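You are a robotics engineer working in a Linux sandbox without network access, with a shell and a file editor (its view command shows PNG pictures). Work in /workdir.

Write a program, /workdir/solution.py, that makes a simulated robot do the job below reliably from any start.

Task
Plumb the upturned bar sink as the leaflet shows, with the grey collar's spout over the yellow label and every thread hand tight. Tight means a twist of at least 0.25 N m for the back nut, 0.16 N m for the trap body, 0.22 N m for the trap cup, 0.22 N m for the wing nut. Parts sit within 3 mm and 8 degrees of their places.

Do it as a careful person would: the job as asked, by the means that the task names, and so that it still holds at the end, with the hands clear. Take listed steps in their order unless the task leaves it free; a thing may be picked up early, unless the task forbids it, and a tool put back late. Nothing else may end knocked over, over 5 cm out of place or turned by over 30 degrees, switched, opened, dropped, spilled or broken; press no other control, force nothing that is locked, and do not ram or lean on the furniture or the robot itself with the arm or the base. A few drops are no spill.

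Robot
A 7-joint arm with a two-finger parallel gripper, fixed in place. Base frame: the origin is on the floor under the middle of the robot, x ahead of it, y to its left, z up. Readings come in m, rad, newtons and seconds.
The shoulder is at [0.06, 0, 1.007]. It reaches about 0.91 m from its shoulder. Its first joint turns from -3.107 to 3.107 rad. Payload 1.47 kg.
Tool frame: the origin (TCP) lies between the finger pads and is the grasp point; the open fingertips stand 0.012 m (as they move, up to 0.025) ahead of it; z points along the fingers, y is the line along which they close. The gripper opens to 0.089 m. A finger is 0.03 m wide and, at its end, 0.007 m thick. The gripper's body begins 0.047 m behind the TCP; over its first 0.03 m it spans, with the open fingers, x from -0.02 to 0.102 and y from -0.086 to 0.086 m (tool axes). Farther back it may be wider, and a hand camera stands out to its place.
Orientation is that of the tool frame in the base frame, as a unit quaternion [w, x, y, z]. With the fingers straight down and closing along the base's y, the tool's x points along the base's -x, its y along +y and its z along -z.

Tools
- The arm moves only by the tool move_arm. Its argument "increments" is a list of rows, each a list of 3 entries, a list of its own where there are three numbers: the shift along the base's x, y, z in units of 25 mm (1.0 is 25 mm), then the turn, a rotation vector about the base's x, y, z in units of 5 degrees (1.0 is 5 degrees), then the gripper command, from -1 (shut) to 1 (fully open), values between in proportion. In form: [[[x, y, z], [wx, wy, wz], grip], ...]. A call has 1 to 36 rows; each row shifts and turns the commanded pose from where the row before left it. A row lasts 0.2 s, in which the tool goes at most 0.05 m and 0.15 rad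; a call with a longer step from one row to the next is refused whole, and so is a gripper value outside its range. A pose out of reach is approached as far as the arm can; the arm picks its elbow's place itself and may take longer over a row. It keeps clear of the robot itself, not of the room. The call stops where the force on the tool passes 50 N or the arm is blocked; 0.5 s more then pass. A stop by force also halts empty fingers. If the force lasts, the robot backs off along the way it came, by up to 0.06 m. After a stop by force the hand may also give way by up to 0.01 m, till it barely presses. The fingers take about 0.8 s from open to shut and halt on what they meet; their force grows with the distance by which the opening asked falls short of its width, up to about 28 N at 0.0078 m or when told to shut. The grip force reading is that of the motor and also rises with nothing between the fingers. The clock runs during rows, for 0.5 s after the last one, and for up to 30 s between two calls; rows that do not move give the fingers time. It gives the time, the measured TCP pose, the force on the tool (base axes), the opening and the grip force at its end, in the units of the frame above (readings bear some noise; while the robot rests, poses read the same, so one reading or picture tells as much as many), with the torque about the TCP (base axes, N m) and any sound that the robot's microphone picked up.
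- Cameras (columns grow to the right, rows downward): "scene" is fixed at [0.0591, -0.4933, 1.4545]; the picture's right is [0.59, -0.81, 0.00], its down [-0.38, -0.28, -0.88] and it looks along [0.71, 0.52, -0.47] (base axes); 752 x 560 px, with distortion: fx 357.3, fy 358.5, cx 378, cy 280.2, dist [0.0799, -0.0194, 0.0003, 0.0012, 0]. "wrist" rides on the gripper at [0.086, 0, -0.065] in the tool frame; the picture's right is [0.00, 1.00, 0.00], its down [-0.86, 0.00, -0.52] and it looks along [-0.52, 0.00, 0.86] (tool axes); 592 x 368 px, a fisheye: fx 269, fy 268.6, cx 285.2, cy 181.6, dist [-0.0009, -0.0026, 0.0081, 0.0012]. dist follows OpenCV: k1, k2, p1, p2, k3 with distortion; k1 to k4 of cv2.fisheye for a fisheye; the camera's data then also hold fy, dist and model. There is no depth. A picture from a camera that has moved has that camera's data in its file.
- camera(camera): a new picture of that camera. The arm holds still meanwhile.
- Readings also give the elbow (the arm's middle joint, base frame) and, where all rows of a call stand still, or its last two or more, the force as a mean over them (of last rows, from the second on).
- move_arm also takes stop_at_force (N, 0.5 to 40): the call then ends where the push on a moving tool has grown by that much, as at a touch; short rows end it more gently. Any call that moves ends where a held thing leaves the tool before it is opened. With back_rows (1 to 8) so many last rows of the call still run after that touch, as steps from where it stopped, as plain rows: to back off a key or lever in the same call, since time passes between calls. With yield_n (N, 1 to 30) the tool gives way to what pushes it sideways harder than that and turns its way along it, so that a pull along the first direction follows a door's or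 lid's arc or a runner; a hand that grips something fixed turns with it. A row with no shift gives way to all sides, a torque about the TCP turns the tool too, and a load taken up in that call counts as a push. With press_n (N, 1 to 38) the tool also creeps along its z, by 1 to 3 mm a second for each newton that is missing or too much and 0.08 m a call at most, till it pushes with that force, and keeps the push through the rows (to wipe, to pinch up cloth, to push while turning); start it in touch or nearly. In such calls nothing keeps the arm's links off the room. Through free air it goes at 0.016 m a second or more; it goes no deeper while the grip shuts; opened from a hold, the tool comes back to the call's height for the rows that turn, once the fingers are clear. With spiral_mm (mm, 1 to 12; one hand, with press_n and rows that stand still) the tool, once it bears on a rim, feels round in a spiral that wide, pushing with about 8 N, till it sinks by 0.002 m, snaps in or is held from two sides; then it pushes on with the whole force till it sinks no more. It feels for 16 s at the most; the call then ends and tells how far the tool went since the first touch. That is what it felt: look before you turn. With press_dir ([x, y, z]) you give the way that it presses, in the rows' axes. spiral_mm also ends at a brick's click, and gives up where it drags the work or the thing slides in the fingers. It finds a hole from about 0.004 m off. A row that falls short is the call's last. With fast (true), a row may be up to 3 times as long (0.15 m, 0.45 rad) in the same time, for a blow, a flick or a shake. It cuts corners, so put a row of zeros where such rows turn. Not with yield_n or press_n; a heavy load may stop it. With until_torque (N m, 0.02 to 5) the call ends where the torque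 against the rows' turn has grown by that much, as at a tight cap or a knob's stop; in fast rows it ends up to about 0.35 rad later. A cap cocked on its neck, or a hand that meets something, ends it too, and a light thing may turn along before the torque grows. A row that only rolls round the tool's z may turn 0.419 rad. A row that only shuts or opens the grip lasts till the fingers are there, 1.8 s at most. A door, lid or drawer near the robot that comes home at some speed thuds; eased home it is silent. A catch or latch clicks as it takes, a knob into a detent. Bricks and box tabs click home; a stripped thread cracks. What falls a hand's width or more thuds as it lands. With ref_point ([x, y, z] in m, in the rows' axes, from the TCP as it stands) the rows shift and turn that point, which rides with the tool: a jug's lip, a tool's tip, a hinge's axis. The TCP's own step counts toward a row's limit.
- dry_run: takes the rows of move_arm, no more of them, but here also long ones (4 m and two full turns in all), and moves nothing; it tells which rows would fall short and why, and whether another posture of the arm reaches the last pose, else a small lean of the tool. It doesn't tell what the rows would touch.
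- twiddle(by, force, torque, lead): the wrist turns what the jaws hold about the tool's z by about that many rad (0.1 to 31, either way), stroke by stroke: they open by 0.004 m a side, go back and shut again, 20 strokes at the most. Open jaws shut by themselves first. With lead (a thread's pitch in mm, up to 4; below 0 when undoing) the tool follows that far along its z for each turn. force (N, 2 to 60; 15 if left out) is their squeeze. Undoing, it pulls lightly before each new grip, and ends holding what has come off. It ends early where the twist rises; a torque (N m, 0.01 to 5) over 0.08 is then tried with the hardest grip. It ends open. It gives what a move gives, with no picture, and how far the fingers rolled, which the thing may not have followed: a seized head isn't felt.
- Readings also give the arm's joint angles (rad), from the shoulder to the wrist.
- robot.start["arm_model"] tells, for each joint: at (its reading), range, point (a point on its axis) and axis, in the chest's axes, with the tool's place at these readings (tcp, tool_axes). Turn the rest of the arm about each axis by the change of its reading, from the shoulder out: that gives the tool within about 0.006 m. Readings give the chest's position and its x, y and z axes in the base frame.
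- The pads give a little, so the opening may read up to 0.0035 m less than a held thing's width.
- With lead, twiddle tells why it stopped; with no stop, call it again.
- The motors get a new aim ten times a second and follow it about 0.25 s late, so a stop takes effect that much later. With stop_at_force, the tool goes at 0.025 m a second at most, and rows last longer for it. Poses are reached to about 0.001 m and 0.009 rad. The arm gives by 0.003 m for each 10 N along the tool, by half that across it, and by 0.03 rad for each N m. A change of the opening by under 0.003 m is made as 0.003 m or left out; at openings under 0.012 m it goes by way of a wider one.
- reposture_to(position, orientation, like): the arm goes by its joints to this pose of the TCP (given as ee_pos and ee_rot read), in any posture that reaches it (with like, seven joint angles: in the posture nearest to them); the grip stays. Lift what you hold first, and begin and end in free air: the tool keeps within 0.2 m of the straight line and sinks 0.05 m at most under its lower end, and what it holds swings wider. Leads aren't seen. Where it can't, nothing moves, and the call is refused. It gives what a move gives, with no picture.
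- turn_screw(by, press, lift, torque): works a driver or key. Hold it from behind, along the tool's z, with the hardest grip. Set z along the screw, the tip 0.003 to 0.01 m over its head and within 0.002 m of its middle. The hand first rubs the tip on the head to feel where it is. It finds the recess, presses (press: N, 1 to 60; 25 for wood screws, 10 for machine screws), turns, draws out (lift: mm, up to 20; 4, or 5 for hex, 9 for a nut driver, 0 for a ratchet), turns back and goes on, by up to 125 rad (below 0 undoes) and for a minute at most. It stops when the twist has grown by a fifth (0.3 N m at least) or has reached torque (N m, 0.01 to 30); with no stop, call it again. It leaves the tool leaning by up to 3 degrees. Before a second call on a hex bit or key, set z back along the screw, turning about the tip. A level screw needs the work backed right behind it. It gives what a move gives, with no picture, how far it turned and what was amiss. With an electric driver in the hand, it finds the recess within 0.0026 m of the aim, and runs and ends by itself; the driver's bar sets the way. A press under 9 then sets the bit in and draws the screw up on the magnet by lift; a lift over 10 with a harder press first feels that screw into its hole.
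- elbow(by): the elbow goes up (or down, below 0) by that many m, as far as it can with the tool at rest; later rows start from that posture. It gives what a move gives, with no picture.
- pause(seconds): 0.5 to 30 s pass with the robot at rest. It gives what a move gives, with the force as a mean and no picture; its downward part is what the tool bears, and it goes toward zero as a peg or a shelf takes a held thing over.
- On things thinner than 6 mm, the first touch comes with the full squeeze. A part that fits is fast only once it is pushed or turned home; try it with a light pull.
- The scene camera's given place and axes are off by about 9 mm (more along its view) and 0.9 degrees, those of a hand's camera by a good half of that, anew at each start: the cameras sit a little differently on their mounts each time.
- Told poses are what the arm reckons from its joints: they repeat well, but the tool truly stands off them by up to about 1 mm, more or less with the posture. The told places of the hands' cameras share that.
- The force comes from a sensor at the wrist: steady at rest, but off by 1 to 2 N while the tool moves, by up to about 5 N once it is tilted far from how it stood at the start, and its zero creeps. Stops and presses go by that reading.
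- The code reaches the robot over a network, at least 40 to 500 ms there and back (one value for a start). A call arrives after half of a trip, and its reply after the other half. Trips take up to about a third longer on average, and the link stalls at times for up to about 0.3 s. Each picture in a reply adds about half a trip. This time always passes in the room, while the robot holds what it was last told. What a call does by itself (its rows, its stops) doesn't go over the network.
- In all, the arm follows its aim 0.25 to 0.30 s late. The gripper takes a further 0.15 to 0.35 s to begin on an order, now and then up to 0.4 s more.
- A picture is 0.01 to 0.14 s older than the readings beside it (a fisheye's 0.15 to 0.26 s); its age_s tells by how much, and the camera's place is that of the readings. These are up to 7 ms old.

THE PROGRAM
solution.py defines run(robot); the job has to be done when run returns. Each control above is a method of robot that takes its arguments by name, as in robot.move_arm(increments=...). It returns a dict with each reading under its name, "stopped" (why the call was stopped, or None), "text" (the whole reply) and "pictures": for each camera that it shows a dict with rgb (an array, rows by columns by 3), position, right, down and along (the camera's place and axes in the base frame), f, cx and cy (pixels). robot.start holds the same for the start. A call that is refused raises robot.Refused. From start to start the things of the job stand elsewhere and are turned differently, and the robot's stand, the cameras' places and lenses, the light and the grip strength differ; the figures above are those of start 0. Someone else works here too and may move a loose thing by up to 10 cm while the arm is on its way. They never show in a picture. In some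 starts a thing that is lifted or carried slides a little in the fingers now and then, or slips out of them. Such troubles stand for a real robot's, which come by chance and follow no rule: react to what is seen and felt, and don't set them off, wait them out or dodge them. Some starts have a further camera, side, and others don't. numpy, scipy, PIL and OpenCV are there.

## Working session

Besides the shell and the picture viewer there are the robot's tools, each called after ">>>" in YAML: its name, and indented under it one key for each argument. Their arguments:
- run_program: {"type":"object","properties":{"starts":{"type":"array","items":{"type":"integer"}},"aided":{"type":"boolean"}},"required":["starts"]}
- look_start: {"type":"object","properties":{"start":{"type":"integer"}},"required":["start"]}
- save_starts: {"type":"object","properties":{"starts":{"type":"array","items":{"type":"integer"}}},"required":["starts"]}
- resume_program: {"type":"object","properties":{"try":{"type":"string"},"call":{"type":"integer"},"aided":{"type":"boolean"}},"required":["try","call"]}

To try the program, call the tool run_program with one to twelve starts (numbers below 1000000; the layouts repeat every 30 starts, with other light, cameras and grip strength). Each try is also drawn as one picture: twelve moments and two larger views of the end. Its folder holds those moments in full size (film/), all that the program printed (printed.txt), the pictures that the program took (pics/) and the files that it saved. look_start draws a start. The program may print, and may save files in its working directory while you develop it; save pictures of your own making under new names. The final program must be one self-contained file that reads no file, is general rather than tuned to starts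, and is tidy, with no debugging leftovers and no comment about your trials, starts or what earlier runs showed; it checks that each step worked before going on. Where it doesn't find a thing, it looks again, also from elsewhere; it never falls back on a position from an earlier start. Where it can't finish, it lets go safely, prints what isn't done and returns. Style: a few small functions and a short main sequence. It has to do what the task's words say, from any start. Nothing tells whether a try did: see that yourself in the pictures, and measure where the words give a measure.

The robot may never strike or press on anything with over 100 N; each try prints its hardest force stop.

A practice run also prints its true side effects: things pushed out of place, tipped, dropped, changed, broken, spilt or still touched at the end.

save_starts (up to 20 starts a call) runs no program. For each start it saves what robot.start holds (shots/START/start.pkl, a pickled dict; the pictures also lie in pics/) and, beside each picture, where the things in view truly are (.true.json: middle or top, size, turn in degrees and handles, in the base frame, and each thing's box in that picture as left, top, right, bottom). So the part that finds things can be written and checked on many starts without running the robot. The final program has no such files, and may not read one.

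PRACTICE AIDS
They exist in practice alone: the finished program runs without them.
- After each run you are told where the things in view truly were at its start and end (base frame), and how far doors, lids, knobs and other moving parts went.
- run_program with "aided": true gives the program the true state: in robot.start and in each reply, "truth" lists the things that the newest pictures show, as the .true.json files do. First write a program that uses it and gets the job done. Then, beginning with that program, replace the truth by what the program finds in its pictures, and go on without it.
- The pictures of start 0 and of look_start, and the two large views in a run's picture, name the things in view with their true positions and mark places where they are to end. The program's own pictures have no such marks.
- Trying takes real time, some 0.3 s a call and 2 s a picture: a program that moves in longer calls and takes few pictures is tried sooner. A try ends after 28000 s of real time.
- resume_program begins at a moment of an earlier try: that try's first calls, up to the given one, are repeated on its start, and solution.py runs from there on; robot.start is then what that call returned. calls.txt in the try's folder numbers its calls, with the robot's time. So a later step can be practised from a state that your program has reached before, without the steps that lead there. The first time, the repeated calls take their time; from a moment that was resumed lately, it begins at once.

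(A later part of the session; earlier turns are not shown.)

View /tmp/a.png

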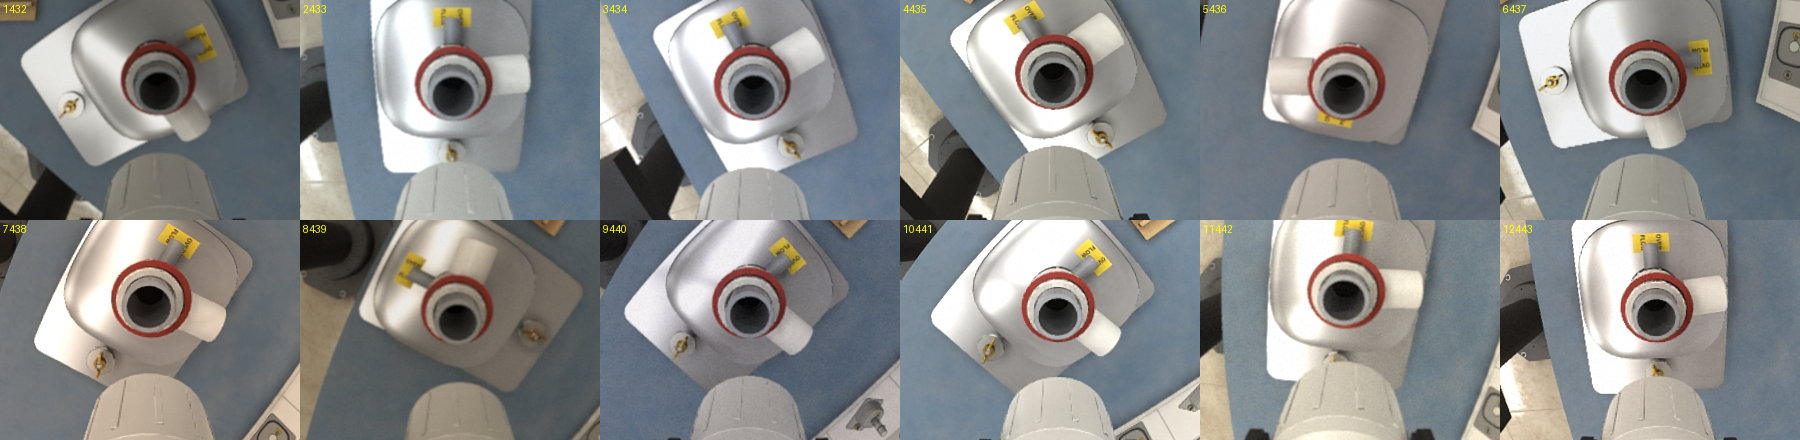

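View /workdir/runs/072_start5436/film.png

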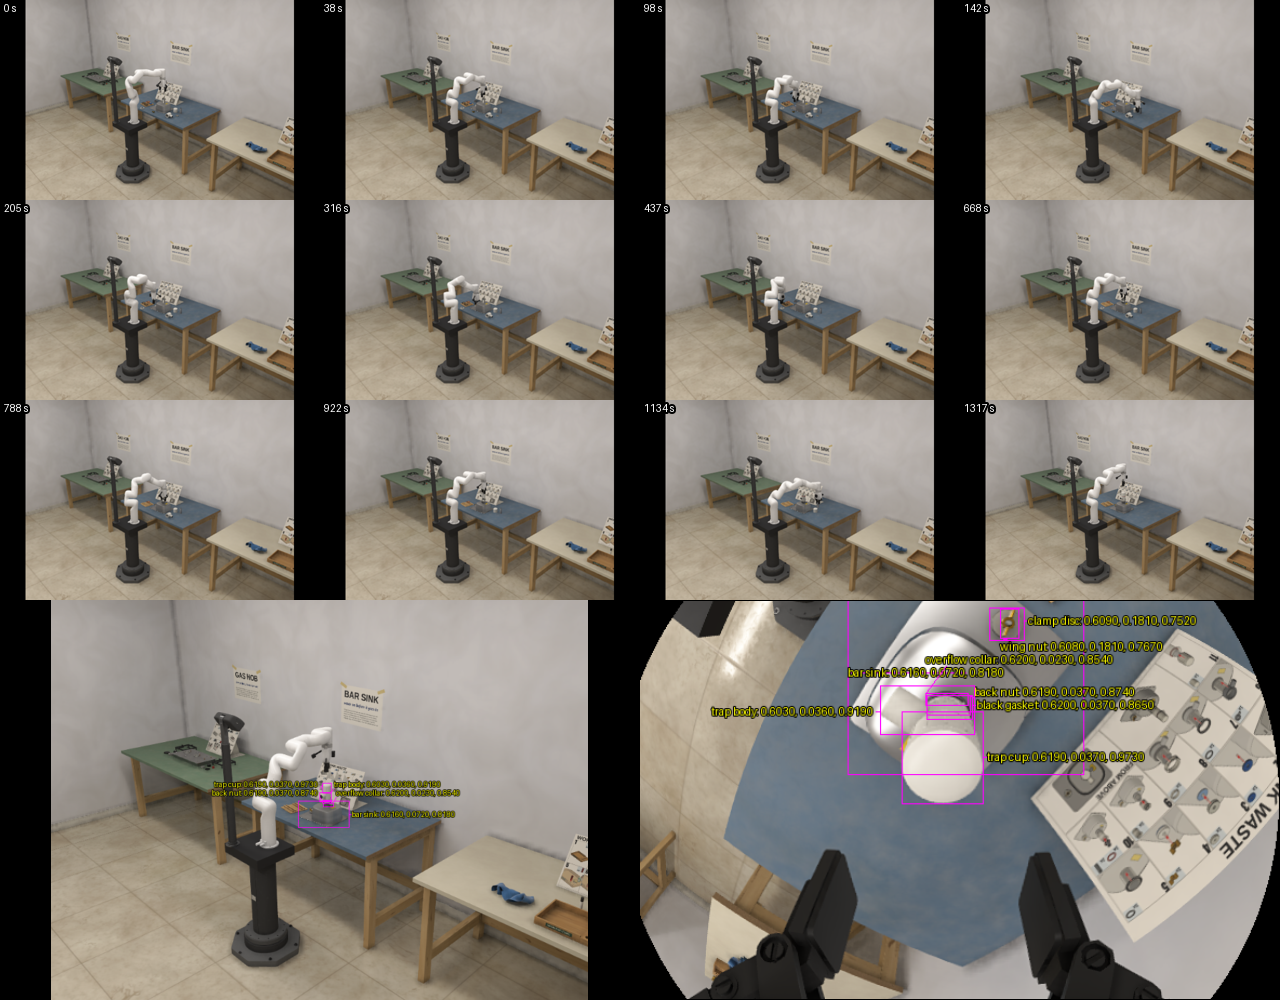

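>>> run_program:
  starts: [300000,330002,360004,390007,420008,450010,480011,510013,540015,570016,600018,630019]

```text
start 300000: the program ran to its end; ended at 1718 s after 965 calls; force stops 0; side effects: none; picture: runs/073_start300000/film.png
truly, at the start (base frame, m): bar sink middle [0.669, 0.109, 0.818], turned 85.0 degrees; black gasket middle [0.462, 0.439, 0.758], turned -86.0 degrees; overflow collar middle [0.688, 0.331, 0.749], turned -160.0 degrees; black gasket middle [0.468, 0.363, 0.758], turned -86.0 degrees; dip tube middle [0.599, -0.136, 0.777], turned 4.0 degrees; red seal middle [0.538, 0.445, 0.758], turned -86.0 degrees; blue washer middle [0.543, 0.369, 0.758], turned -86.0 degrees; clamp disc middle [0.66, -0.232, 0.744], turned -144.0 degrees; back nut middle [0.677, 0.454, 0.746], turned 168.0 degrees; trap body middle [0.706, -0.114, 0.765], turned 11.0 degrees; trap cup middle [0.507, -0.146, 0.768], turned 95.0 degrees; wing nut middle [0.483, -0.233, 0.75], turned 23.0 degrees; seal rest middle [0.503, 0.404, 0.748], turned -86.0 degrees
truly, at the end (base frame, m): bar sink middle [0.669, 0.108, 0.818], turned 85.0 degrees; black gasket middle [0.666, 0.073, 0.865], turned 113.0 degrees; overflow collar middle [0.664, 0.059, 0.854], turned 84.0 degrees; black gasket middle [0.667, 0.073, 0.842], turned 104.0 degrees; dip tube middle [0.666, 0.073, 0.944], turned 84.0 degrees; red seal middle [0.665, 0.073, 0.942], turned 97.0 degrees; clamp disc middle [0.678, 0.217, 0.752], turned -47.0 degrees; back nut middle [0.666, 0.073, 0.874], turned 40.0 degrees; trap body middle [0.65, 0.074, 0.919], turned 86.0 degrees; trap cup middle [0.666, 0.073, 0.973], turned 139.0 degrees; wing nut middle [0.678,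 0.217, 0.767], turned 104.0 degrees
clamp disc: the lift was stopped (stopped in row 3: the held thing left the tool; the commanded pose is now the measured one)
clamp disc: the fingers did not close on it
All parts are fitted.

start 330002: the program ran to its end; ended at 1848 s after 912 calls; force stops 0; side effects: none; picture: runs/073_start330002/film.png
truly, at the start (base frame, m): bar sink middle [0.501, 0.09, 0.818], turned 87.0 degrees; black gasket middle [0.408, 0.419, 0.758], turned -102.0 degrees; overflow collar middle [0.541, 0.532, 0.749], turned -22.0 degrees; black gasket middle [0.392, 0.345, 0.758], turned -102.0 degrees; dip tube middle [0.334, -0.092, 0.777], turned 163.0 degrees; red seal middle [0.482, 0.404, 0.758], turned -102.0 degrees; blue washer middle [0.467, 0.329, 0.758], turned -102.0 degrees; clamp disc middle [0.392, -0.16, 0.744], turned 9.0 degrees; back nut middle [0.575, 0.403, 0.746], turned -177.0 degrees; trap body middle [0.495, -0.285, 0.765], turned -48.0 degrees; trap cup middle [0.498, -0.154, 0.768], turned 141.0 degrees; wing nut middle [0.329, 0.22, 0.75], turned 54.0 degrees; seal rest middle [0.437, 0.374, 0.748], turned -102.0 degrees
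truly, at the end (base frame, m): bar sink middle [0.501, 0.089, 0.818], turned 86.0 degrees; black gasket middle [0.5, 0.054, 0.865], turned 110.0 degrees; overflow collar middle [0.498, 0.04, 0.854], turned 87.0 degrees; black gasket middle [0.5, 0.054, 0.842], turned 112.0 degrees; dip tube middle [0.499, 0.054, 0.944], turned -125.0 degrees; red seal middle [0.499, 0.054, 0.942], turned 66.0 degrees; blue washer middle [0.508, 0.199, 0.746], turned -95.0 degrees; clamp disc middle [0.508, 0.198, 0.752], turned 122.0 degrees; back nut middle [0.499, 0.054, 0.874], turned 78.0 degrees; trap body middle [0.483, 0.055, 0.919], turned 87.0 degrees; trap cup middle [0.499, 0.054, 0.973], turned -137.0 degrees; wing nut middle [0.508, 0.199, 0.767], turned -74.0 degrees; waste leaflet middle [0.772, 0.156, 0.873], turned -94.0 degrees
trap body: the fingers did not close on it
dip tube: it does not go down over its place
All parts are fitted.

start 360004: the program ran to its end; ended at 1537 s after 832 calls; force stops 0; side effects: none; picture: runs/073_start360004/film.png
truly, at the start (base frame, m): bar sink middle [0.51, 0.199, 0.818], turned -88.0 degrees; black gasket middle [0.417, 0.498, 0.758], turned -97.0 degrees; overflow collar middle [0.457, 0.591, 0.749], turned -11.0 degrees; black gasket middle [0.408, 0.423, 0.758], turned -97.0 degrees; dip tube middle [0.637, -0.029, 0.777], turned -100.0 degrees; red seal middle [0.492, 0.49, 0.758], turned -97.0 degrees; blue washer middle [0.484, 0.414, 0.758], turned -97.0 degrees; clamp disc middle [0.69, 0.066, 0.744], turned -111.0 degrees; back nut middle [0.594, 0.494, 0.746], turned 178.0 degrees; trap body middle [0.472, -0.034, 0.765], turned 178.0 degrees; trap cup middle [0.374, -0.112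, 0.768], turned -178.0 degrees; wing nut middle [0.586, -0.07, 0.75], turned 115.0 degrees; seal rest middle [0.45, 0.456, 0.748], turned -97.0 degrees
truly, at the end (base frame, m): bar sink middle [0.51, 0.199, 0.818], turned -88.0 degrees; black gasket middle [0.51, 0.235, 0.865], turned 96.0 degrees; overflow collar middle [0.509, 0.248, 0.854], turned -89.0 degrees; black gasket middle [0.51, 0.234, 0.842], turned 129.0 degrees; red seal middle [0.51, 0.234, 0.942], turned 89.0 degrees; clamp disc middle [0.514, 0.089, 0.752], turned 155.0 degrees; back nut middle [0.509, 0.234, 0.874], turned -158.0 degrees; trap body middle [0.525, 0.235, 0.919], turned -88.0 degrees; trap cup middle [0.509, 0.234, 0.973], turned -110.0 degrees; wing nut middle [0.513, 0.089, 0.767], turned -72.0 degrees; seal rest middle [0.45, 0.456, 0.748], turned -97.0 degrees
All parts are fitted.

start 390007: the program ran to its end; ended at 1376 s after 807 calls; force stops 0; side effects: none; picture: runs/073_start390007/film.png
truly, at the start (base frame, m): bar sink middle [0.546, 0.181, 0.818], turned -2.0 degrees; black gasket middle [0.395, 0.435, 0.758], turned -92.0 degrees; overflow collar middle [0.615, 0.513, 0.749], turned -114.0 degrees; black gasket middle [0.393, 0.359, 0.758], turned -92.0 degrees; dip tube middle [0.502, -0.013, 0.777], turned -2.0 degrees; red seal middle [0.471, 0.433, 0.758], turned -92.0 degrees; blue washer middle [0.469, 0.357, 0.758], turned -92.0 degrees; clamp disc middle [0.345, 0.07, 0.744], turned 172.0 degrees; back nut middle [0.489, 0.544, 0.746], turned 178.0 degrees; trap body middle [0.493, -0.112, 0.765], turned 169.0 degrees; trap cup middle [0.586, -0.245, 0.768], turned 27.0 degrees; wing nut middle [0.697, -0.092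, 0.75], turned -59.0 degrees
truly, at the end (base frame, m): bar sink middle [0.547, 0.182, 0.818], turned -2.0 degrees; black gasket middle [0.513, 0.183, 0.865], turned 132.0 degrees; overflow collar middle [0.499, 0.183, 0.854], turned -1.0 degrees; black gasket middle [0.512, 0.184, 0.842], turned 140.0 degrees; red seal middle [0.513, 0.182, 0.942], turned 91.0 degrees; clamp disc middle [0.657, 0.178, 0.752], turned -168.0 degrees; back nut middle [0.512, 0.183, 0.874], turned 75.0 degrees; trap body middle [0.512, 0.198, 0.919], turned -1.0 degrees; trap cup middle [0.512, 0.183, 0.973], turned 131.0 degrees; wing nut middle [0.657, 0.178, 0.767], turned 7.0 degrees; seal rest middle [0.432, 0.396, 0.748], turned -92.0 degrees
All parts are fitted.

start 420008: the program ran to its end; ended at 1615 s after 848 calls; force stops 0; side effects: none; picture: runs/073_start420008/film.png
truly, at the start (base frame, m): bar sink middle [0.454, 0.063, 0.818], turned -168.0 degrees; black gasket middle [0.376, 0.346, 0.758], turned -73.0 degrees; overflow collar middle [0.632, 0.299, 0.749], turned 40.0 degrees; black gasket middle [0.399, 0.273, 0.758], turned -73.0 degrees; dip tube middle [0.696, -0.173, 0.777], turned -43.0 degrees; red seal middle [0.449, 0.368, 0.758], turned -73.0 degrees; blue washer middle [0.472, 0.296, 0.758], turned -73.0 degrees; clamp disc middle [0.679, 0.007, 0.744], turned -151.0 degrees; back nut middle [0.715, 0.448, 0.746], turned -3.0 degrees; trap body middle [0.458, -0.172, 0.765], turned -108.0 degrees; trap cup middle [0.574, -0.154, 0.768], turned 168.0 degrees; wing nut middle [0.535, -0.288, 0.75], turned 146.0 degrees; seal rest middle [0.424, 0.321, 0.748], turned -73.0 degrees
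truly, at the end (base frame, m): bar sink middle [0.455, 0.063, 0.818], turned -167.0 degrees; black gasket middle [0.49, 0.071, 0.842], turned 121.0 degrees; overflow collar middle [0.503, 0.073, 0.854], turned -168.0 degrees; black gasket middle [0.49, 0.071, 0.865], turned 117.0 degrees; dip tube middle [0.49, 0.07, 0.944], turned 75.0 degrees; red seal middle [0.491, 0.071, 0.942], turned 106.0 degrees; clamp disc middle [0.348, 0.039, 0.752], turned 47.0 degrees; back nut middle [0.49, 0.07, 0.874], turned -163.0 degrees; trap body middle [0.493, 0.055, 0.919], turned -168.0 degrees; trap cup middle [0.49, 0.07, 0.973], turned -112.0 degrees; wing nut middle [0.348, 0.039, 0.767], turned -153.0 degrees
trap cup: the fingers did not close on it
All parts are fitted.

start 450010: the program ran to its end; ended at 1280 s after 762 calls; force stops 0; side effects: none; picture: runs/073_start450010/film.png
truly, at the start (base frame, m): bar sink middle [0.498, 0.193, 0.818], turned 179.0 degrees; black gasket middle [0.379, 0.477, 0.758], turned -96.0 degrees; overflow collar middle [0.583, 0.412, 0.749], turned -154.0 degrees; black gasket middle [0.371, 0.401, 0.758], turned -96.0 degrees; dip tube middle [0.611, -0.004, 0.777], turned 110.0 degrees; red seal middle [0.454, 0.469, 0.758], turned -96.0 degrees; blue washer middle [0.447, 0.393, 0.758], turned -96.0 degrees; clamp disc middle [0.585, -0.087, 0.744], turned 107.0 degrees; back nut middle [0.651, 0.513, 0.746], turned -156.0 degrees; trap body middle [0.32, -0.007, 0.765], turned -24.0 degrees; trap cup middle [0.351, -0.127, 0.768], turned 167.0 degrees; wing nut middle [0.637, -0.177, 0.75], turned -49.0 degrees; seal rest middle [0.413, 0.435, 0.748], turned -96.0 degrees
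truly, at the end (base frame, m): bar sink middle [0.499, 0.192, 0.818], turned 179.0 degrees; black gasket middle [0.535, 0.192, 0.865], turned 120.0 degrees; overflow collar middle [0.548, 0.191, 0.854], turned 179.0 degrees; black gasket middle [0.534, 0.192, 0.842], turned 127.0 degrees; dip tube middle [0.534, 0.191, 0.944], turned -136.0 degrees; red seal middle [0.534, 0.193, 0.942], turned 85.0 degrees; blue washer middle [0.389, 0.195, 0.746], turned -2.0 degrees; clamp disc middle [0.389, 0.194, 0.752], turned -102.0 degrees; back nut middle [0.534, 0.192, 0.874], turned -170.0 degrees; trap body middle [0.534, 0.176, 0.919], turned 179.0 degrees; trap cup middle [0.534, 0.192, 0.973], turned -130.0 degrees; wing nut middle [0.389, 0.194, 0.767], turned 11.0 degrees; waste leaflet middle [0.839, 0.082, 0.873], turned -109.0 degrees
All parts are fitted.

start 480011: the program ran to its end; ended at 1349 s after 798 calls; force stops 0; side effects: none; picture: runs/073_start480011/film.png
truly, at the start (base frame, m): bar sink middle [0.532, 0.154, 0.818], turned -87.0 degrees; black gasket middle [0.485, 0.478, 0.758], turned -85.0 degrees; overflow collar middle [0.736, 0.042, 0.749], turned -61.0 degrees; black gasket middle [0.491, 0.402, 0.758], turned -85.0 degrees; dip tube middle [0.676, -0.066, 0.777], turned 176.0 degrees; red seal middle [0.561, 0.484, 0.758], turned -85.0 degrees; blue washer middle [0.567, 0.408, 0.758], turned -85.0 degrees; clamp disc middle [0.597, -0.052, 0.744], turned 131.0 degrees; back nut middle [0.728, 0.357, 0.746], turned 176.0 degrees; trap body middle [0.404, -0.079, 0.765], turned -95.0 degrees; trap cup middle [0.391, -0.204, 0.768], turned -100.0 degrees; wing nut middle [0.463, -0.267, 0.75], turned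 -107.0 degrees; seal rest middle [0.526, 0.443, 0.748], turned -85.0 degrees
truly, at the end (base frame, m): bar sink middle [0.532, 0.154, 0.818], turned -87.0 degrees; black gasket middle [0.531, 0.19, 0.865], turned 95.0 degrees; overflow collar middle [0.529, 0.204, 0.854], turned -87.0 degrees; black gasket middle [0.531, 0.189, 0.842], turned 94.0 degrees; dip tube middle [0.53, 0.189, 0.944], turned -63.0 degrees; red seal middle [0.531, 0.189, 0.942], turned 90.0 degrees; clamp disc middle [0.537, 0.045, 0.752], turned 26.0 degrees; back nut middle [0.53, 0.189, 0.874], turned -155.0 degrees; trap body middle [0.546, 0.19, 0.919], turned -87.0 degrees; trap cup middle [0.53, 0.189, 0.973], turned -25.0 degrees; wing nut middle [0.537, 0.044, 0.767], turned -70.0 degrees
All parts are fitted.

start 510013: the program ran to its end; ended at 1648 s after 852 calls; force stops 0; side effects: none; picture: runs/073_start510013/film.png
truly, at the start (base frame, m): bar sink middle [0.495, 0.162, 0.818], turned -7.0 degrees; black gasket middle [0.516, 0.444, 0.758], turned -102.0 degrees; overflow collar middle [0.721, 0.333, 0.749], turned 113.0 degrees; black gasket middle [0.5, 0.369, 0.758], turned -102.0 degrees; dip tube middle [0.519, -0.238, 0.777], turned -22.0 degrees; red seal middle [0.59, 0.428, 0.758], turned -102.0 degrees; blue washer middle [0.574, 0.354, 0.758], turned -102.0 degrees; clamp disc middle [0.705, -0.193, 0.744], turned 42.0 degrees; back nut middle [0.503, 0.574, 0.746], turned 108.0 degrees; trap body middle [0.552, -0.14, 0.765], turned 14.0 degrees; trap cup middle [0.721, -0.026, 0.768], turned -16.0 degrees; wing nut middle [0.373, -0.08, 0.75], turned 27.0 degrees
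truly, at the end (base frame, m): bar sink middle [0.494, 0.162, 0.818], turned -7.0 degrees; black gasket middle [0.459, 0.165, 0.865], turned 96.0 degrees; overflow collar middle [0.446, 0.168, 0.854], turned -8.0 degrees; black gasket middle [0.46, 0.165, 0.842], turned 98.0 degrees; dip tube middle [0.46, 0.165, 0.944], turned 88.0 degrees; red seal middle [0.461, 0.166, 0.942], turned 83.0 degrees; blue washer middle [0.605, 0.149, 0.746], turned 171.0 degrees; clamp disc middle [0.604, 0.149, 0.752], turned 46.0 degrees; back nut middle [0.46, 0.166, 0.874], turned -55.0 degrees; trap body middle [0.462, 0.181, 0.919], turned -7.0 degrees; trap cup middle [0.46, 0.166, 0.973], turned 99.0 degrees; wing nut middle [0.604, 0.149, 0.767], turned 5.0 degrees
clamp disc: it is not where it was seen
All parts are fitted.

start 540015: the program ran to its end; ended at 1470 s after 834 calls; force stops 0; side effects: none; picture: runs/073_start540015/film.png
truly, at the start (base frame, m): bar sink middle [0.513, 0.097, 0.818], turned -93.0 degrees; black gasket middle [0.506, 0.398, 0.758], turned -91.0 degrees; overflow collar middle [0.751, 0.256, 0.749], turned -171.0 degrees; black gasket middle [0.504, 0.322, 0.758], turned -91.0 degrees; dip tube middle [0.684, 0.032, 0.777], turned -122.0 degrees; red seal middle [0.582, 0.397, 0.758], turned -91.0 degrees; blue washer middle [0.58, 0.321, 0.758], turned -91.0 degrees; clamp disc middle [0.73, 0.165, 0.744], turned -34.0 degrees; back nut middle [0.732, 0.426, 0.746], turned 62.0 degrees; trap body middle [0.559, -0.365, 0.765], turned -19.0 degrees; trap cup middle [0.66, -0.162, 0.768], turned 65.0 degrees; wing nut middle [0.715, -0.048, 0.75], turned -75.0 degrees; seal rest middle [0.543, 0.359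, 0.748], turned -91.0 degrees
truly, at the end (base frame, m): bar sink middle [0.513, 0.096, 0.818], turned -93.0 degrees; black gasket middle [0.516, 0.131, 0.842], turned 89.0 degrees; overflow collar middle [0.515, 0.146, 0.854], turned -92.0 degrees; black gasket middle [0.516, 0.132, 0.865], turned 87.0 degrees; dip tube middle [0.515, 0.131, 0.944], turned -15.0 degrees; red seal middle [0.516, 0.133, 0.942], turned 87.0 degrees; blue washer middle [0.509, -0.014, 0.746], turned 87.0 degrees; clamp disc middle [0.508, -0.013, 0.752], turned -140.0 degrees; back nut middle [0.515, 0.131, 0.874], turned -89.0 degrees; trap body middle [0.53, 0.131, 0.919], turned -93.0 degrees; trap cup middle [0.515, 0.131, 0.973], turned -174.0 degrees; wing nut middle [0.508, -0.013, 0.767], turned 105.0 degrees; seal rest middle [0.543, 0.359, 0.748], turned -91.0 degrees
All parts are fitted.

start 570016: the program ran to its end; ended at 1437 s after 808 calls; force stops 0; side effects: none; picture: runs/073_start570016/film.png
truly, at the start (base frame, m): bar sink middle [0.492, 0.126, 0.818], turned -78.0 degrees; black gasket middle [0.498, 0.465, 0.758], turned -103.0 degrees; overflow collar middle [0.709, 0.185, 0.749], turned -65.0 degrees; black gasket middle [0.481, 0.391, 0.758], turned -103.0 degrees; dip tube middle [0.75, 0.078, 0.777], turned 85.0 degrees; red seal middle [0.572, 0.448, 0.758], turned -103.0 degrees; blue washer middle [0.555, 0.373, 0.758], turned -103.0 degrees; clamp disc middle [0.545, -0.182, 0.744], turned -126.0 degrees; back nut middle [0.728, 0.445, 0.746], turned -134.0 degrees; trap body middle [0.438, -0.261, 0.765], turned 166.0 degrees; trap cup middle [0.659, -0.209, 0.768], turned 89.0 degrees; wing nut middle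 [0.682, -0.031, 0.75], turned 129.0 degrees
truly, at the end (base frame, m): bar sink middle [0.493, 0.126, 0.818], turned -78.0 degrees; black gasket middle [0.486, 0.16, 0.865], turned 101.0 degrees; overflow collar middle [0.483, 0.175, 0.854], turned -80.0 degrees; black gasket middle [0.487, 0.16, 0.842], turned 100.0 degrees; red seal middle [0.486, 0.161, 0.942], turned 96.0 degrees; clamp disc middle [0.514, 0.018, 0.752], turned 177.0 degrees; back nut middle [0.486, 0.16, 0.874], turned 84.0 degrees; trap body middle [0.501, 0.163, 0.919], turned -79.0 degrees; trap cup middle [0.486, 0.16, 0.973], turned -139.0 degrees; wing nut middle [0.515, 0.018, 0.767], turned 116.0 degrees
All parts are fitted.

start 600018: the program ran to its end; ended at 2985 s after 1417 calls; force stops 0; side effects: none; picture: runs/073_start600018/film.png
truly, at the start (base frame, m): bar sink middle [0.561, 0.159, 0.818], turned -90.0 degrees; black gasket middle [0.5, 0.438, 0.758], turned -90.0 degrees; overflow collar middle [0.664, 0.488, 0.749], turned -102.0 degrees; black gasket middle [0.5, 0.362, 0.758], turned -90.0 degrees; dip tube middle [0.813, -0.215, 0.777], turned 74.0 degrees; red seal middle [0.576, 0.438, 0.758], turned -90.0 degrees; blue washer middle [0.576, 0.362, 0.758], turned -90.0 degrees; clamp disc middle [0.752, 0.096, 0.744], turned -160.0 degrees; back nut middle [0.812, 0.415, 0.746], turned -77.0 degrees; trap body middle [0.589, -0.072, 0.765], turned -125.0 degrees; trap cup middle [0.678, -0.276, 0.768], turned 18.0 degrees; wing nut middle [0.763, -0.125, 0.75], turned -83.0 degrees
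truly, at the end (base frame, m): bar sink middle [0.56, 0.158, 0.818], turned -90.0 degrees; black gasket middle [0.561, 0.193, 0.865], turned 88.0 degrees; overflow collar middle [0.56, 0.207, 0.854], turned -89.0 degrees; black gasket middle [0.561, 0.193, 0.842], turned 128.0 degrees; red seal middle [0.561, 0.194, 0.942], turned 90.0 degrees; clamp disc middle [0.561, 0.049, 0.752], turned 147.0 degrees; back nut middle [0.56, 0.193, 0.874], turned 106.0 degrees; trap body middle [0.576, 0.193, 0.919], turned -89.0 degrees; trap cup middle [0.56, 0.193, 0.973], turned 120.0 degrees; wing nut middle [0.561, 0.048, 0.767], turned 103.0 degrees; seal rest middle [0.538, 0.4, 0.748], turned -90.0 degrees
wing nut: the hand did not get through (stopped in row 1: the held thing left the tool; the commanded pose is now the measured one)
wing nut: the fingers did not close on it
wing nut: the fingers did not close on it
wing nut: the hand did not get through (stopped in row 2: the held thing left the tool; the commanded pose is now the measured one)
wing nut: the fingers did not close on it
wing nut: it is not on its post
wing nut: the fingers did not close on it
wing nut: the fingers did not close on it
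wing nut: the fingers did not close on it
overflow collar: the fingers did not close on it
All parts are fitted.

start 630019: the program ran to its end; ended at 1638 s after 942 calls; force stops 0; side effects: none; picture: runs/073_start630019/film.png
truly, at the start (base frame, m): bar sink middle [0.556, 0.165, 0.818], turned 3.0 degrees; black gasket middle [0.543, 0.462, 0.758], turned -103.0 degrees; overflow collar middle [0.748, 0.383, 0.749], turned 107.0 degrees; black gasket middle [0.526, 0.388, 0.758], turned -103.0 degrees; dip tube middle [0.473, -0.053, 0.777], turned -123.0 degrees; red seal middle [0.617, 0.445, 0.758], turned -103.0 degrees; blue washer middle [0.6, 0.371, 0.758], turned -103.0 degrees; clamp disc middle [0.675, -0.066, 0.744], turned 127.0 degrees; back nut middle [0.553, 0.577, 0.746], turned -157.0 degrees; trap body middle [0.448, -0.159, 0.765], turned -151.0 degrees; trap cup middle [0.76, -0.086, 0.768], turned -109.0 degrees; wing nut middle [0.734, -0.208, 0.75], turned 2.0 degrees
truly, at the end (base frame, m): bar sink middle [0.556, 0.164, 0.818], turned 3.0 degrees; black gasket middle [0.521, 0.162, 0.865], turned 98.0 degrees; overflow collar middle [0.507, 0.161, 0.854], turned 3.0 degrees; black gasket middle [0.521, 0.163, 0.842], turned 100.0 degrees; red seal middle [0.521, 0.162, 0.942], turned 106.0 degrees; clamp disc middle [0.665, 0.17, 0.752], turned 137.0 degrees; back nut middle [0.521, 0.162, 0.874], turned 41.0 degrees; trap body middle [0.52, 0.178, 0.919], turned 2.0 degrees; trap cup middle [0.521, 0.162, 0.973], turned 9.0 degrees; wing nut middle [0.665, 0.17, 0.767], turned 20.0 degrees
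overflow collar: the lift was stopped (stopped in row 3: the held thing left the tool; the commanded pose is now the measured one)
red seal: a move was stopped (the held thing left the tool; the commanded pose is now the measured one)
All parts are fitted.
```

```bash
cd /workdir; awk '/-+ the bench/,/-+ fitting/' solution.py | head -420; grep -n "^# ---" solution.py
```

```text
22:# ---------------------------------------------------------------- geometry
148:# ---------------------------------------------------------------- the things of the job
354:# ---------------------------------------------------------------- sight
545:# ---------------------------------------------------------------- the arm
736:# ---------------------------------------------------------------- what lies where
969:# ---------------------------------------------------------------- picking up and setting down
1296:# ---------------------------------------------------------------- fitting
```

```bash
cd /workdir; cat src/5_*
```

```text
# ---------------------------------------------------------------- picking up and setting down

TILTS = (-0.35, -0.17, 0, 0.09, 0.17, 0.27, 0.38, 0.5, 0.6, 0.68, 0.76, 0.84)
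RAKES = ((0, 0), (0, 0.012), (0.38, 0.012), (0.38, 0.022), (0.68, 0.022))       # tilt, way aside from a part's middle
OVERHANG = 0.0115       # a ring is drawn this far aside on its rails, so that the fingers can reach down past it


@dataclass
class Hold:
    """A way to hold a part."""
    part: Part
    inside: np.ndarray          # the part's pose in the tool frame
    width: float                # of what is between the fingers
    opening: float              # with which they come and go
    final: bool                 # whether the part can go to its place like this
    draw: float                 # way along the tool's y that they take it before they shut
    cost: float

    @property
    def hang(self):
        """How far the fingers or the part reach from the TCP."""
        return max(0.025, norm(self.inside[:3, 3]))

    def corners(self, tool):
        """The corners of the part at a tool pose, as balls of no size."""
        points = [(x + ahead * (half_x + rounding), y + aside * (half_y + rounding), z)
                  for x, y, half_x, half_y, rounding in self.part.boxes
                  for ahead, aside, z in product((-1, 1), (-1, 1), (-self.part.origin, self.part.height))]
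        return np.c_[carry(tool @ self.inside, points), np.zeros(len(points))]

    def tool(self, pos, yaw):
        """The tool pose that holds the part level at pos while the hand faces yaw."""
        tool = inv(self.inside)
        facing = tool[:2, 0] + tool[:2, 2]
        return frame(pos, yaw - np.arctan2(facing[1], facing[0])) @ tool


def alike(part, pose, yaw):
    """Of the poses in which a part looks the same, the one that is turned nearest to a yaw."""
    turn = yaw - heading(pose)
    return pose @ frame((), part.period * round(turn / part.period) if part.period else turn)


def pinch(point, ground, yaw, tilt, roll, width):
    """The tool pose that puts the fingertips at a point, or as near to it as the ground lets them."""
    slope = abs(np.sin(tilt))
    edge = min(0.015, 0.0025 / max(slope, 0.01))        # from the point to the fingertips' low corner
    z = max(point[2], ground + 0.001 + edge * slope)
    return hand((*point[:2], z), yaw, tilt, roll) @ frame((np.sign(tilt) * (0.015 - edge), 0, -tip(width)))


def directions(bench, part, turn, beside_rails, on_rails):
    """Yaws of the hand that suit a part, each with how far it is off the best one."""
    pose, rails = bench.poses[part], heading(bench.poses[REST])
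    if part.along:
        axis, skews = heading(pose) + turn, (0,) if part.becomes else (0, -0.4, 0.4, -0.8, 0.8)
    elif beside_rails:
        axis, skews = rails, (0, -0.12, 0.12)
    else:
        yaws = bench.arm.bearing(pose[:3, 3]) + np.arange(-2.8, 2.9, 0.2)
        return [(yaw, 0) for yaw in yaws if not on_rails or abs(np.sin(yaw - rails)) > 0.55]
    return [(axis + flip + skew, abs(skew)) for flip, skew in product((0, np.pi), skews)]


def holds(bench, part, grip, spare):
    """The ways to take a part where it lies, each with its tool pose. If it lies askew, the hand leans with it and
    keeps away from its low side."""
    (grip_x, turn, width), lying = grip, bench.poses[part]
    level = frame(lying[:3, 3], heading(lying))
    ground, slant = level[2, 3] - part.origin, lying @ inv(level)
    on_rails = abs(ground - RAILS) < 0.001 and slant_of(lying) < 0.001
    track = carry(inv(bench.poses[REST]), level[:3, 3])[1]
    sunk = on_rails and part is WASHER and not spare
    drawn = on_rails and part.soft and not spare and abs(abs(track) - TRACK) < 0.005
    rolls = (0, -0.13, 0.13, -0.26, 0.26, -0.45, 0.45) if part.becomes and part.along else (0,)
    yaws = directions(bench, part, turn, sunk or drawn, on_rails)
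    for (yaw, skew), tilt, roll, side in product(yaws, {part.tilt, *TILTS}, rolls, part.sides):
        pose = alike(part, level, yaw)
        across = frame((), yaw)[:3, 1]
        held = width / 2 - np.sqrt(part.bore ** 2 - 0.015 ** 2) if side else width
        opening = 0.05 if skew > 0.2 else held + (0.01 if side else 0.012 if part is WING_NUT else 0.015)
        point = carry(pose, (grip_x, 0, part.tips)) + side * (width - held) / 2 * across
        lowest = ground - 0.008 * sunk + (held / 2 + 0.015) * abs(np.sin(roll))
        if lowest > point[2] + 0.007 or drawn and tilt:
            continue
        tool = pinch(point, lowest, yaw, tilt, roll, held)
        final = (0 <= tilt <= 0.17 if part is WASHER else tilt == part.tilt) and skew < 0.2 and bool(side) == part.soft
        final = final and (not part.becomes or not spare and np.cos(yaw - heading(pose)) > 0)
        uphill = slant[2, :3] @ across
        cost = 2 * (not final) + abs(tilt) * (1 + 4 * part.soft) + 0.5 * (tilt < 0) + skew + abs(roll) + 0.25 * abs(side)
        cost += 0.05 * abs(wrap(yaw - bench.arm.bearing(point))) + 8 * (-side * uphill if side else abs(uphill))
        cost += 0.2 * abs(np.sin(yaw - heading(pose))) * (part is COLLAR)
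        cost += 0.5 * sum(norm(point - place) < 0.04 and np.cos(yaw - tried) > 0.8 for place, tried in bench.missed)
        yield Hold(part, inv(tool) @ pose, held, opening, final, -side * OVERHANG * drawn, cost), slant @ tool


def over_part(hold, tool):
    """The pose from which a part is looked at before it is taken."""
    return raised(tool, hold.part.height - hold.part.tips + 0.045)


def line_of_sight(hold, tool):
    """Balls along the way from the camera over a part down to the part."""
    lens, place = carry(over_part(hold, tool), CAMERA), carry(tool, hold.inside[:3, 3])
    return np.linspace((*lens, 0.015), (*place, 0), 20)[:-1]


def spares_spout(hold):
    """Whether the fingers keep off the spout of a part that has one."""
    tips = np.vstack([hand_balls(width, inv(hold.inside)) for width in (hold.opening, hold.width)])
    has_spout = hold.part in (COLLAR, BODY) or len(hold.part.boxes) > 2
    return not has_spout or prism_gap(tips[tips[:, 3] < 0.005], np.eye(4), hold.part.boxes[-1:], 1) > 0.003


def choose_hold(bench, step, part):
    """The best hold that the arm reaches with room for the hand, and its tool pose."""
    arm, pose = bench.arm, bench.poses[part]
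    ground = pose[2, 3] - part.origin
    but = (part, REST) if part.soft or slant_of(pose) > 0.001 else (part,)
    usual = (part.grip_x, 0, part.width)
    for margin, (spare, grip) in product((0.002, -0.006), enumerate([usual, *(part.spare_grips or [usual])])):
        rooms = [(bench.clearance(hand_balls(hold.opening, tool), but, ground), hold, tool)
                 for hold, tool in holds(bench, part, grip, spare) if spares_spout(hold)]
        for room, hold, tool in sorted(rooms, key=lambda option: option[1].cost - 50 * min(option[0], 0.012)):
            shut = tool @ frame((0, hold.draw))
            if (room > margin and arm.reaches(shut) and arm.reaches(over_part(hold, tool))
                    and bench.clearance(arm.balls(shut, hold.opening), but, ground) > margin
                    and (margin < 0 or bench.clearance(line_of_sight(hold, tool), but, ground) > 0)
                    and (part is not step.part or not hold.final or approach(bench, step, hold, 0.05) is not None)):
                return hold, tool
    del bench.poses[part]
    raise Trouble("the hand finds no room to take it")


def hover(bench, step):
    """Choose a hold and look at the part from just above it; choose anew if it lies otherwise than was thought."""
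    for leeway in (0.3, 0.3, 0.5, 0.8):
        hold, tool = choose_hold(bench, step, bench.form(step.part))
        bench.arm.travel(over_part(hold, tool), bench.cruise(), hold.opening)
        bench.locate(step.part)
        if hold.part in bench.poses:
            thought = tool @ hold.inside
            pose = bench.poses[hold.part] = alike(hold.part, bench.poses[hold.part], heading(thought))
            if norm(between(thought, pose) * (0, 0, 60, 2, 2, 1)) < leeway:
                return hold, pose @ inv(hold.inside)
    raise Trouble("it cannot be made out")


def reach_past(arm, hold):
    """Draw a ring aside with the fingers astride its wall, and let them down beside the rail for a deep grip."""
    clear = arm.aim @ frame((0, hold.draw))
    arm.go(arm.aim @ frame((0, 1.25 * hold.draw)), step=0.003)
    arm.go(clear)
    if arm.feel(raised(clear, -0.003), 3):
        arm.go(raised(arm.aim, 0.001))


def pick_up(bench, step):
    arm, (hold, tool) = bench.arm, hover(bench, step)
    part, pose = hold.part, bench.poses.pop(hold.part)
    bench.missed.append((pose[:3, 3], heading(tool)))
    above = raised(tool, part.height - part.tips + 0.012)
    arm.move(above)
    arm.settle(above, hold.inside[:3, 3])
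    thin = part.height < 0.006 and carry(inv(hold.inside), (0, 0, tip(hold.width)))[2] > 0
    advance = max(tip(hold.width) - tip(hold.opening), 0)
    touched = arm.feel(raised(tool, -advance - 0.003 * thin), 3)
    short = (arm.pose - tool)[2, 3]
    if touched and short > 0.002:
        raise Trouble("the fingers met something on the way down")
    arm.go(raised(tool, short + max(advance + 0.0004, 0.001)) if touched or thin else tool)
    if hold.draw:
        reach_past(arm, hold)
    if not arm.clamp(hold.width, curved=hold.width < part.bore):
        raise Trouble("the fingers did not close on it")
    across = hold.inside[1, 3]
    hold.inside = inv(arm.pose) @ pose
    hold.inside[1, 3] = across
    bench.held = hold
    bench.missed.pop()


def check_hold(bench, view):
    """See where the level part sits in the fingers, as it may have slid down."""
    hold, arm = bench.held, bench.arm
    if not arm.holds:
        raise Trouble("it slipped out of the fingers")
    taken = arm.pose @ hold.inside
    note("hold", hold.part, taken)
    fits = [trace(view, hold.part.outline, raised(taken, -slid), 0.004) for slid in np.arange(-0.002, 0.009, 0.002)]
    pose, share = min(fits, key=lambda fit: norm((fit[0] - taken)[:2, 3]) + 0.3 * abs(fit[0] - taken)[2, 3] - 0.008 * fit[1])
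    note("plan", hold.part, pose, share=share, shift=1000 * (inv(arm.pose) @ pose - hold.inside)[:3, 3])
    if share < 0.25:
        raise Trouble("it sits askew in the fingers")
    hold.inside = inv(arm.pose) @ pose


def let_go(bench):
    bench.arm.grip(bench.held.opening)
    bench.held = None


def low_way(bench, goal, bow):
    """Poses and postures that carry the held part to over a goal, no higher than the things near it ask and bowing in
    towards the robot by some way, or None if the arm cannot go like that."""
    arm, hold, way = bench.arm, bench.held, []

    def balls(pose, joints):
        return np.vstack([arm.balls(pose, hold.width, joints), hold.corners(pose)])

    if arm.posture(goal) is None:
        return None
    shift, turns = (goal - arm.aim)[:3, 3] * (1, 1, 0), arm.posture(goal) - arm.joints
    for share in np.linspace(0, 1, int(max((norm(shift) + 2 * bow) / 0.08, (norm(turns[4:]) + abs(turns[0])) / 0.5)) + 2):
        joints = arm.joints + share * turns
        pose = arm.chain(joints)[0]
        pose[:3, 3] = arm.aim[:3, 3] + share * shift
        pose = arm.outwards(pose, -2 * bow * np.sqrt(share * (1 - share)))
        pose = raised(pose, max(bench.headroom(balls(pose, joints)), (goal - pose)[2, 3] - RAMP * (1 - share) * norm(shift)))
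        way.append((pose, arm.posture(pose, joints)))
        if way[-1][1] is None:
            return None
    passing = [joints for start, end in zip(way, way[1:]) for joints in np.linspace(start[1], end[1], 8)]
    return way if all(bench.clearance(balls(arm.chain(joints)[0], joints)) > 0.002 for joints in passing) else None


def bring(bench, *goals):
    """Take the hand to the last of some poses: low if it carries a part, else high and by way of them all."""
    arm, hold = bench.arm, bench.held
    way = hold and next(filter(None, (low_way(bench, goals[-1], bow) for bow in (0, 0.1, 0.2))), None)
    note("way", SINK, goals[-1], low=[round(p[2, 3], 3) for p, _ in (way or [])], j=arm.joints)
    if way:
        if arm.go(way[0][0], step=0.025):
            raise Trouble(f"the lift was stopped ({arm.stopped})")
        for pose, joints in way[1:]:
            arm.swing(pose, joints)
        note("way", SINK, goals[-1], j=arm.joints - arm.posture(goals[-1]))
        arm.move(goals[-1], stop_at_force=8)
    else:
        for goal in goals:
            arm.travel(goal, bench.cruise(hold.hang if hold else 0.025))


def parking(bench, hold):
    """An open place with room for hand and wrist: the tool pose that sets the part there, and an upright one high by it."""
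    arm, best = bench.arm, (0.002, None)
    for place, turn in product(bench.open_places()[:100], (-1.05, 1.05, -1.57, 1.57)):
        yaw = arm.bearing(place) + turn
        goal = hold.tool(place + (0, 0, hold.part.origin), yaw)
        room = bench.clearance(np.vstack([arm.balls(goal, hold.opening), hold.corners(goal)])) if arm.reaches(goal) else 0
        best = max(best, (room, goal, hand(place + (0, 0, 0.1), yaw)), key=lambda option: option[0])
        if room > 0.02:
            break
    if best[1] is None:
        raise Trouble("there is no open place for it")
    return best[1], arm.way_up(best[2], bench.cruise(hold.hang))[-1]


def set_aside(bench):
    """Stand the held part on an open place, where the upright hand can take it."""
    arm, hold = bench.arm, bench.held
    if hold.part.becomes and hold.final:
        hold.part, hold.inside, hold.final = hold.part.becomes, hold.inside @ hold.part.laid, False
    goal, upright = parking(bench, hold)
    bring(bench, upright, raised(goal, 0.045))
    arm.feel(raised(goal, -0.006), 3)
    if not arm.holds:
        raise Trouble("it slipped out of the fingers")
    pose = arm.pose @ hold.inside
    let_go(bench)
    bench.poses[hold.part] = frame((*pose[:2, 3], TABLE + hold.part.origin), heading(pose))
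    arm.move(raised(arm.aim, 0.03), step=0.01)
    arm.travel(upright, upright[2, 3])


def rake(bench, form, place):
    """Push what lies at a place a little way into the open with the shut fingers, so that it settles where it can be taken."""
    arm, ground, options = bench.arm, place[2] - form.origin, []
    for way, side, (tilt, aside) in product(np.arange(0, 6.2, 0.3), (-1, 1), RAKES):
        path = frame((*place[:2], ground), way)
        points = carry(path, [(x, -side * aside, 0) for x in np.linspace(-form.radius - 0.018, 0.03, 5)])
        tools = [pinch(point, ground + min(0.005, form.height / 2), way + side * np.pi / 2, tilt, 0, 0) for point in points]
        room = bench.clearance(np.vstack([hand_balls(0, tool) for tool in tools]), (), ground)
        end = carry(path, (0.04 + form.radius, 0, 0))
        in_the_open = min(bench.clearance(np.array([[*end, 0]]), (), ground), bench.gap(REST, end), 0.05)
        worth = in_the_open + min(bench.inland(end), 0.15) - aside
        options += [(worth + 5 * min(room, 0.006), tools[0], tools[-1])] * int(room > 0)
    for _, start, end in sorted(options, key=lambda option: -option[0]):
        above = raised(start, 0.08)
        if all(arm.reaches(tool) and bench.clearance(arm.balls(tool, 0), (), ground) > 0 for tool in (start, end, above)):
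            arm.travel(above, bench.cruise(), 0)
            if not arm.feel(start, 3):
                arm.feel(end, 5)
            arm.go(frame(-0.1 * (end - start)[:3, 3]) @ raised(arm.aim, 0.01))
            return


def seek(bench, step):
    """Look closely at the likeliest places of a lost part. Rake one that twice cannot be made out or three times cannot
    be taken. Tells whether it was found."""
    for _ in range(4):
        form = bench.find_lost(step.part)
        if not form:
            break
        place = bench.poses[form][:3, 3]
        stubborn = sum(norm((place - tried)[:2]) < 0.02 for tried, _ in bench.missed) > 2
        if not stubborn:
            with suppress(Trouble):
                hover(bench, step)
                return bool(choose_hold(bench, step, bench.form(step.part)))
        bench.poses.pop(bench.form(step.part), None)
        bench.in_vain.append(place)
        if stubborn or any(norm(place - other) < 0.02 for other in bench.in_vain[:-1]):
            note("rake", form, frame(place))
            bench.missed.clear()
            rake(bench, form, place)
            break
    return False


def fetch(bench, step):
    """Take a step's part in a hold that fits its place, by way of open places if need be."""
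    if step.part.colour in PALE and not bench.before:
        bench.before = bench.look_at_sink()
    for _ in range(6):
        pick_up(bench, step)
        if bench.held.final and bench.held.part is step.part:
            return
        set_aside(bench)
    raise Trouble("no hold fits its place")
```

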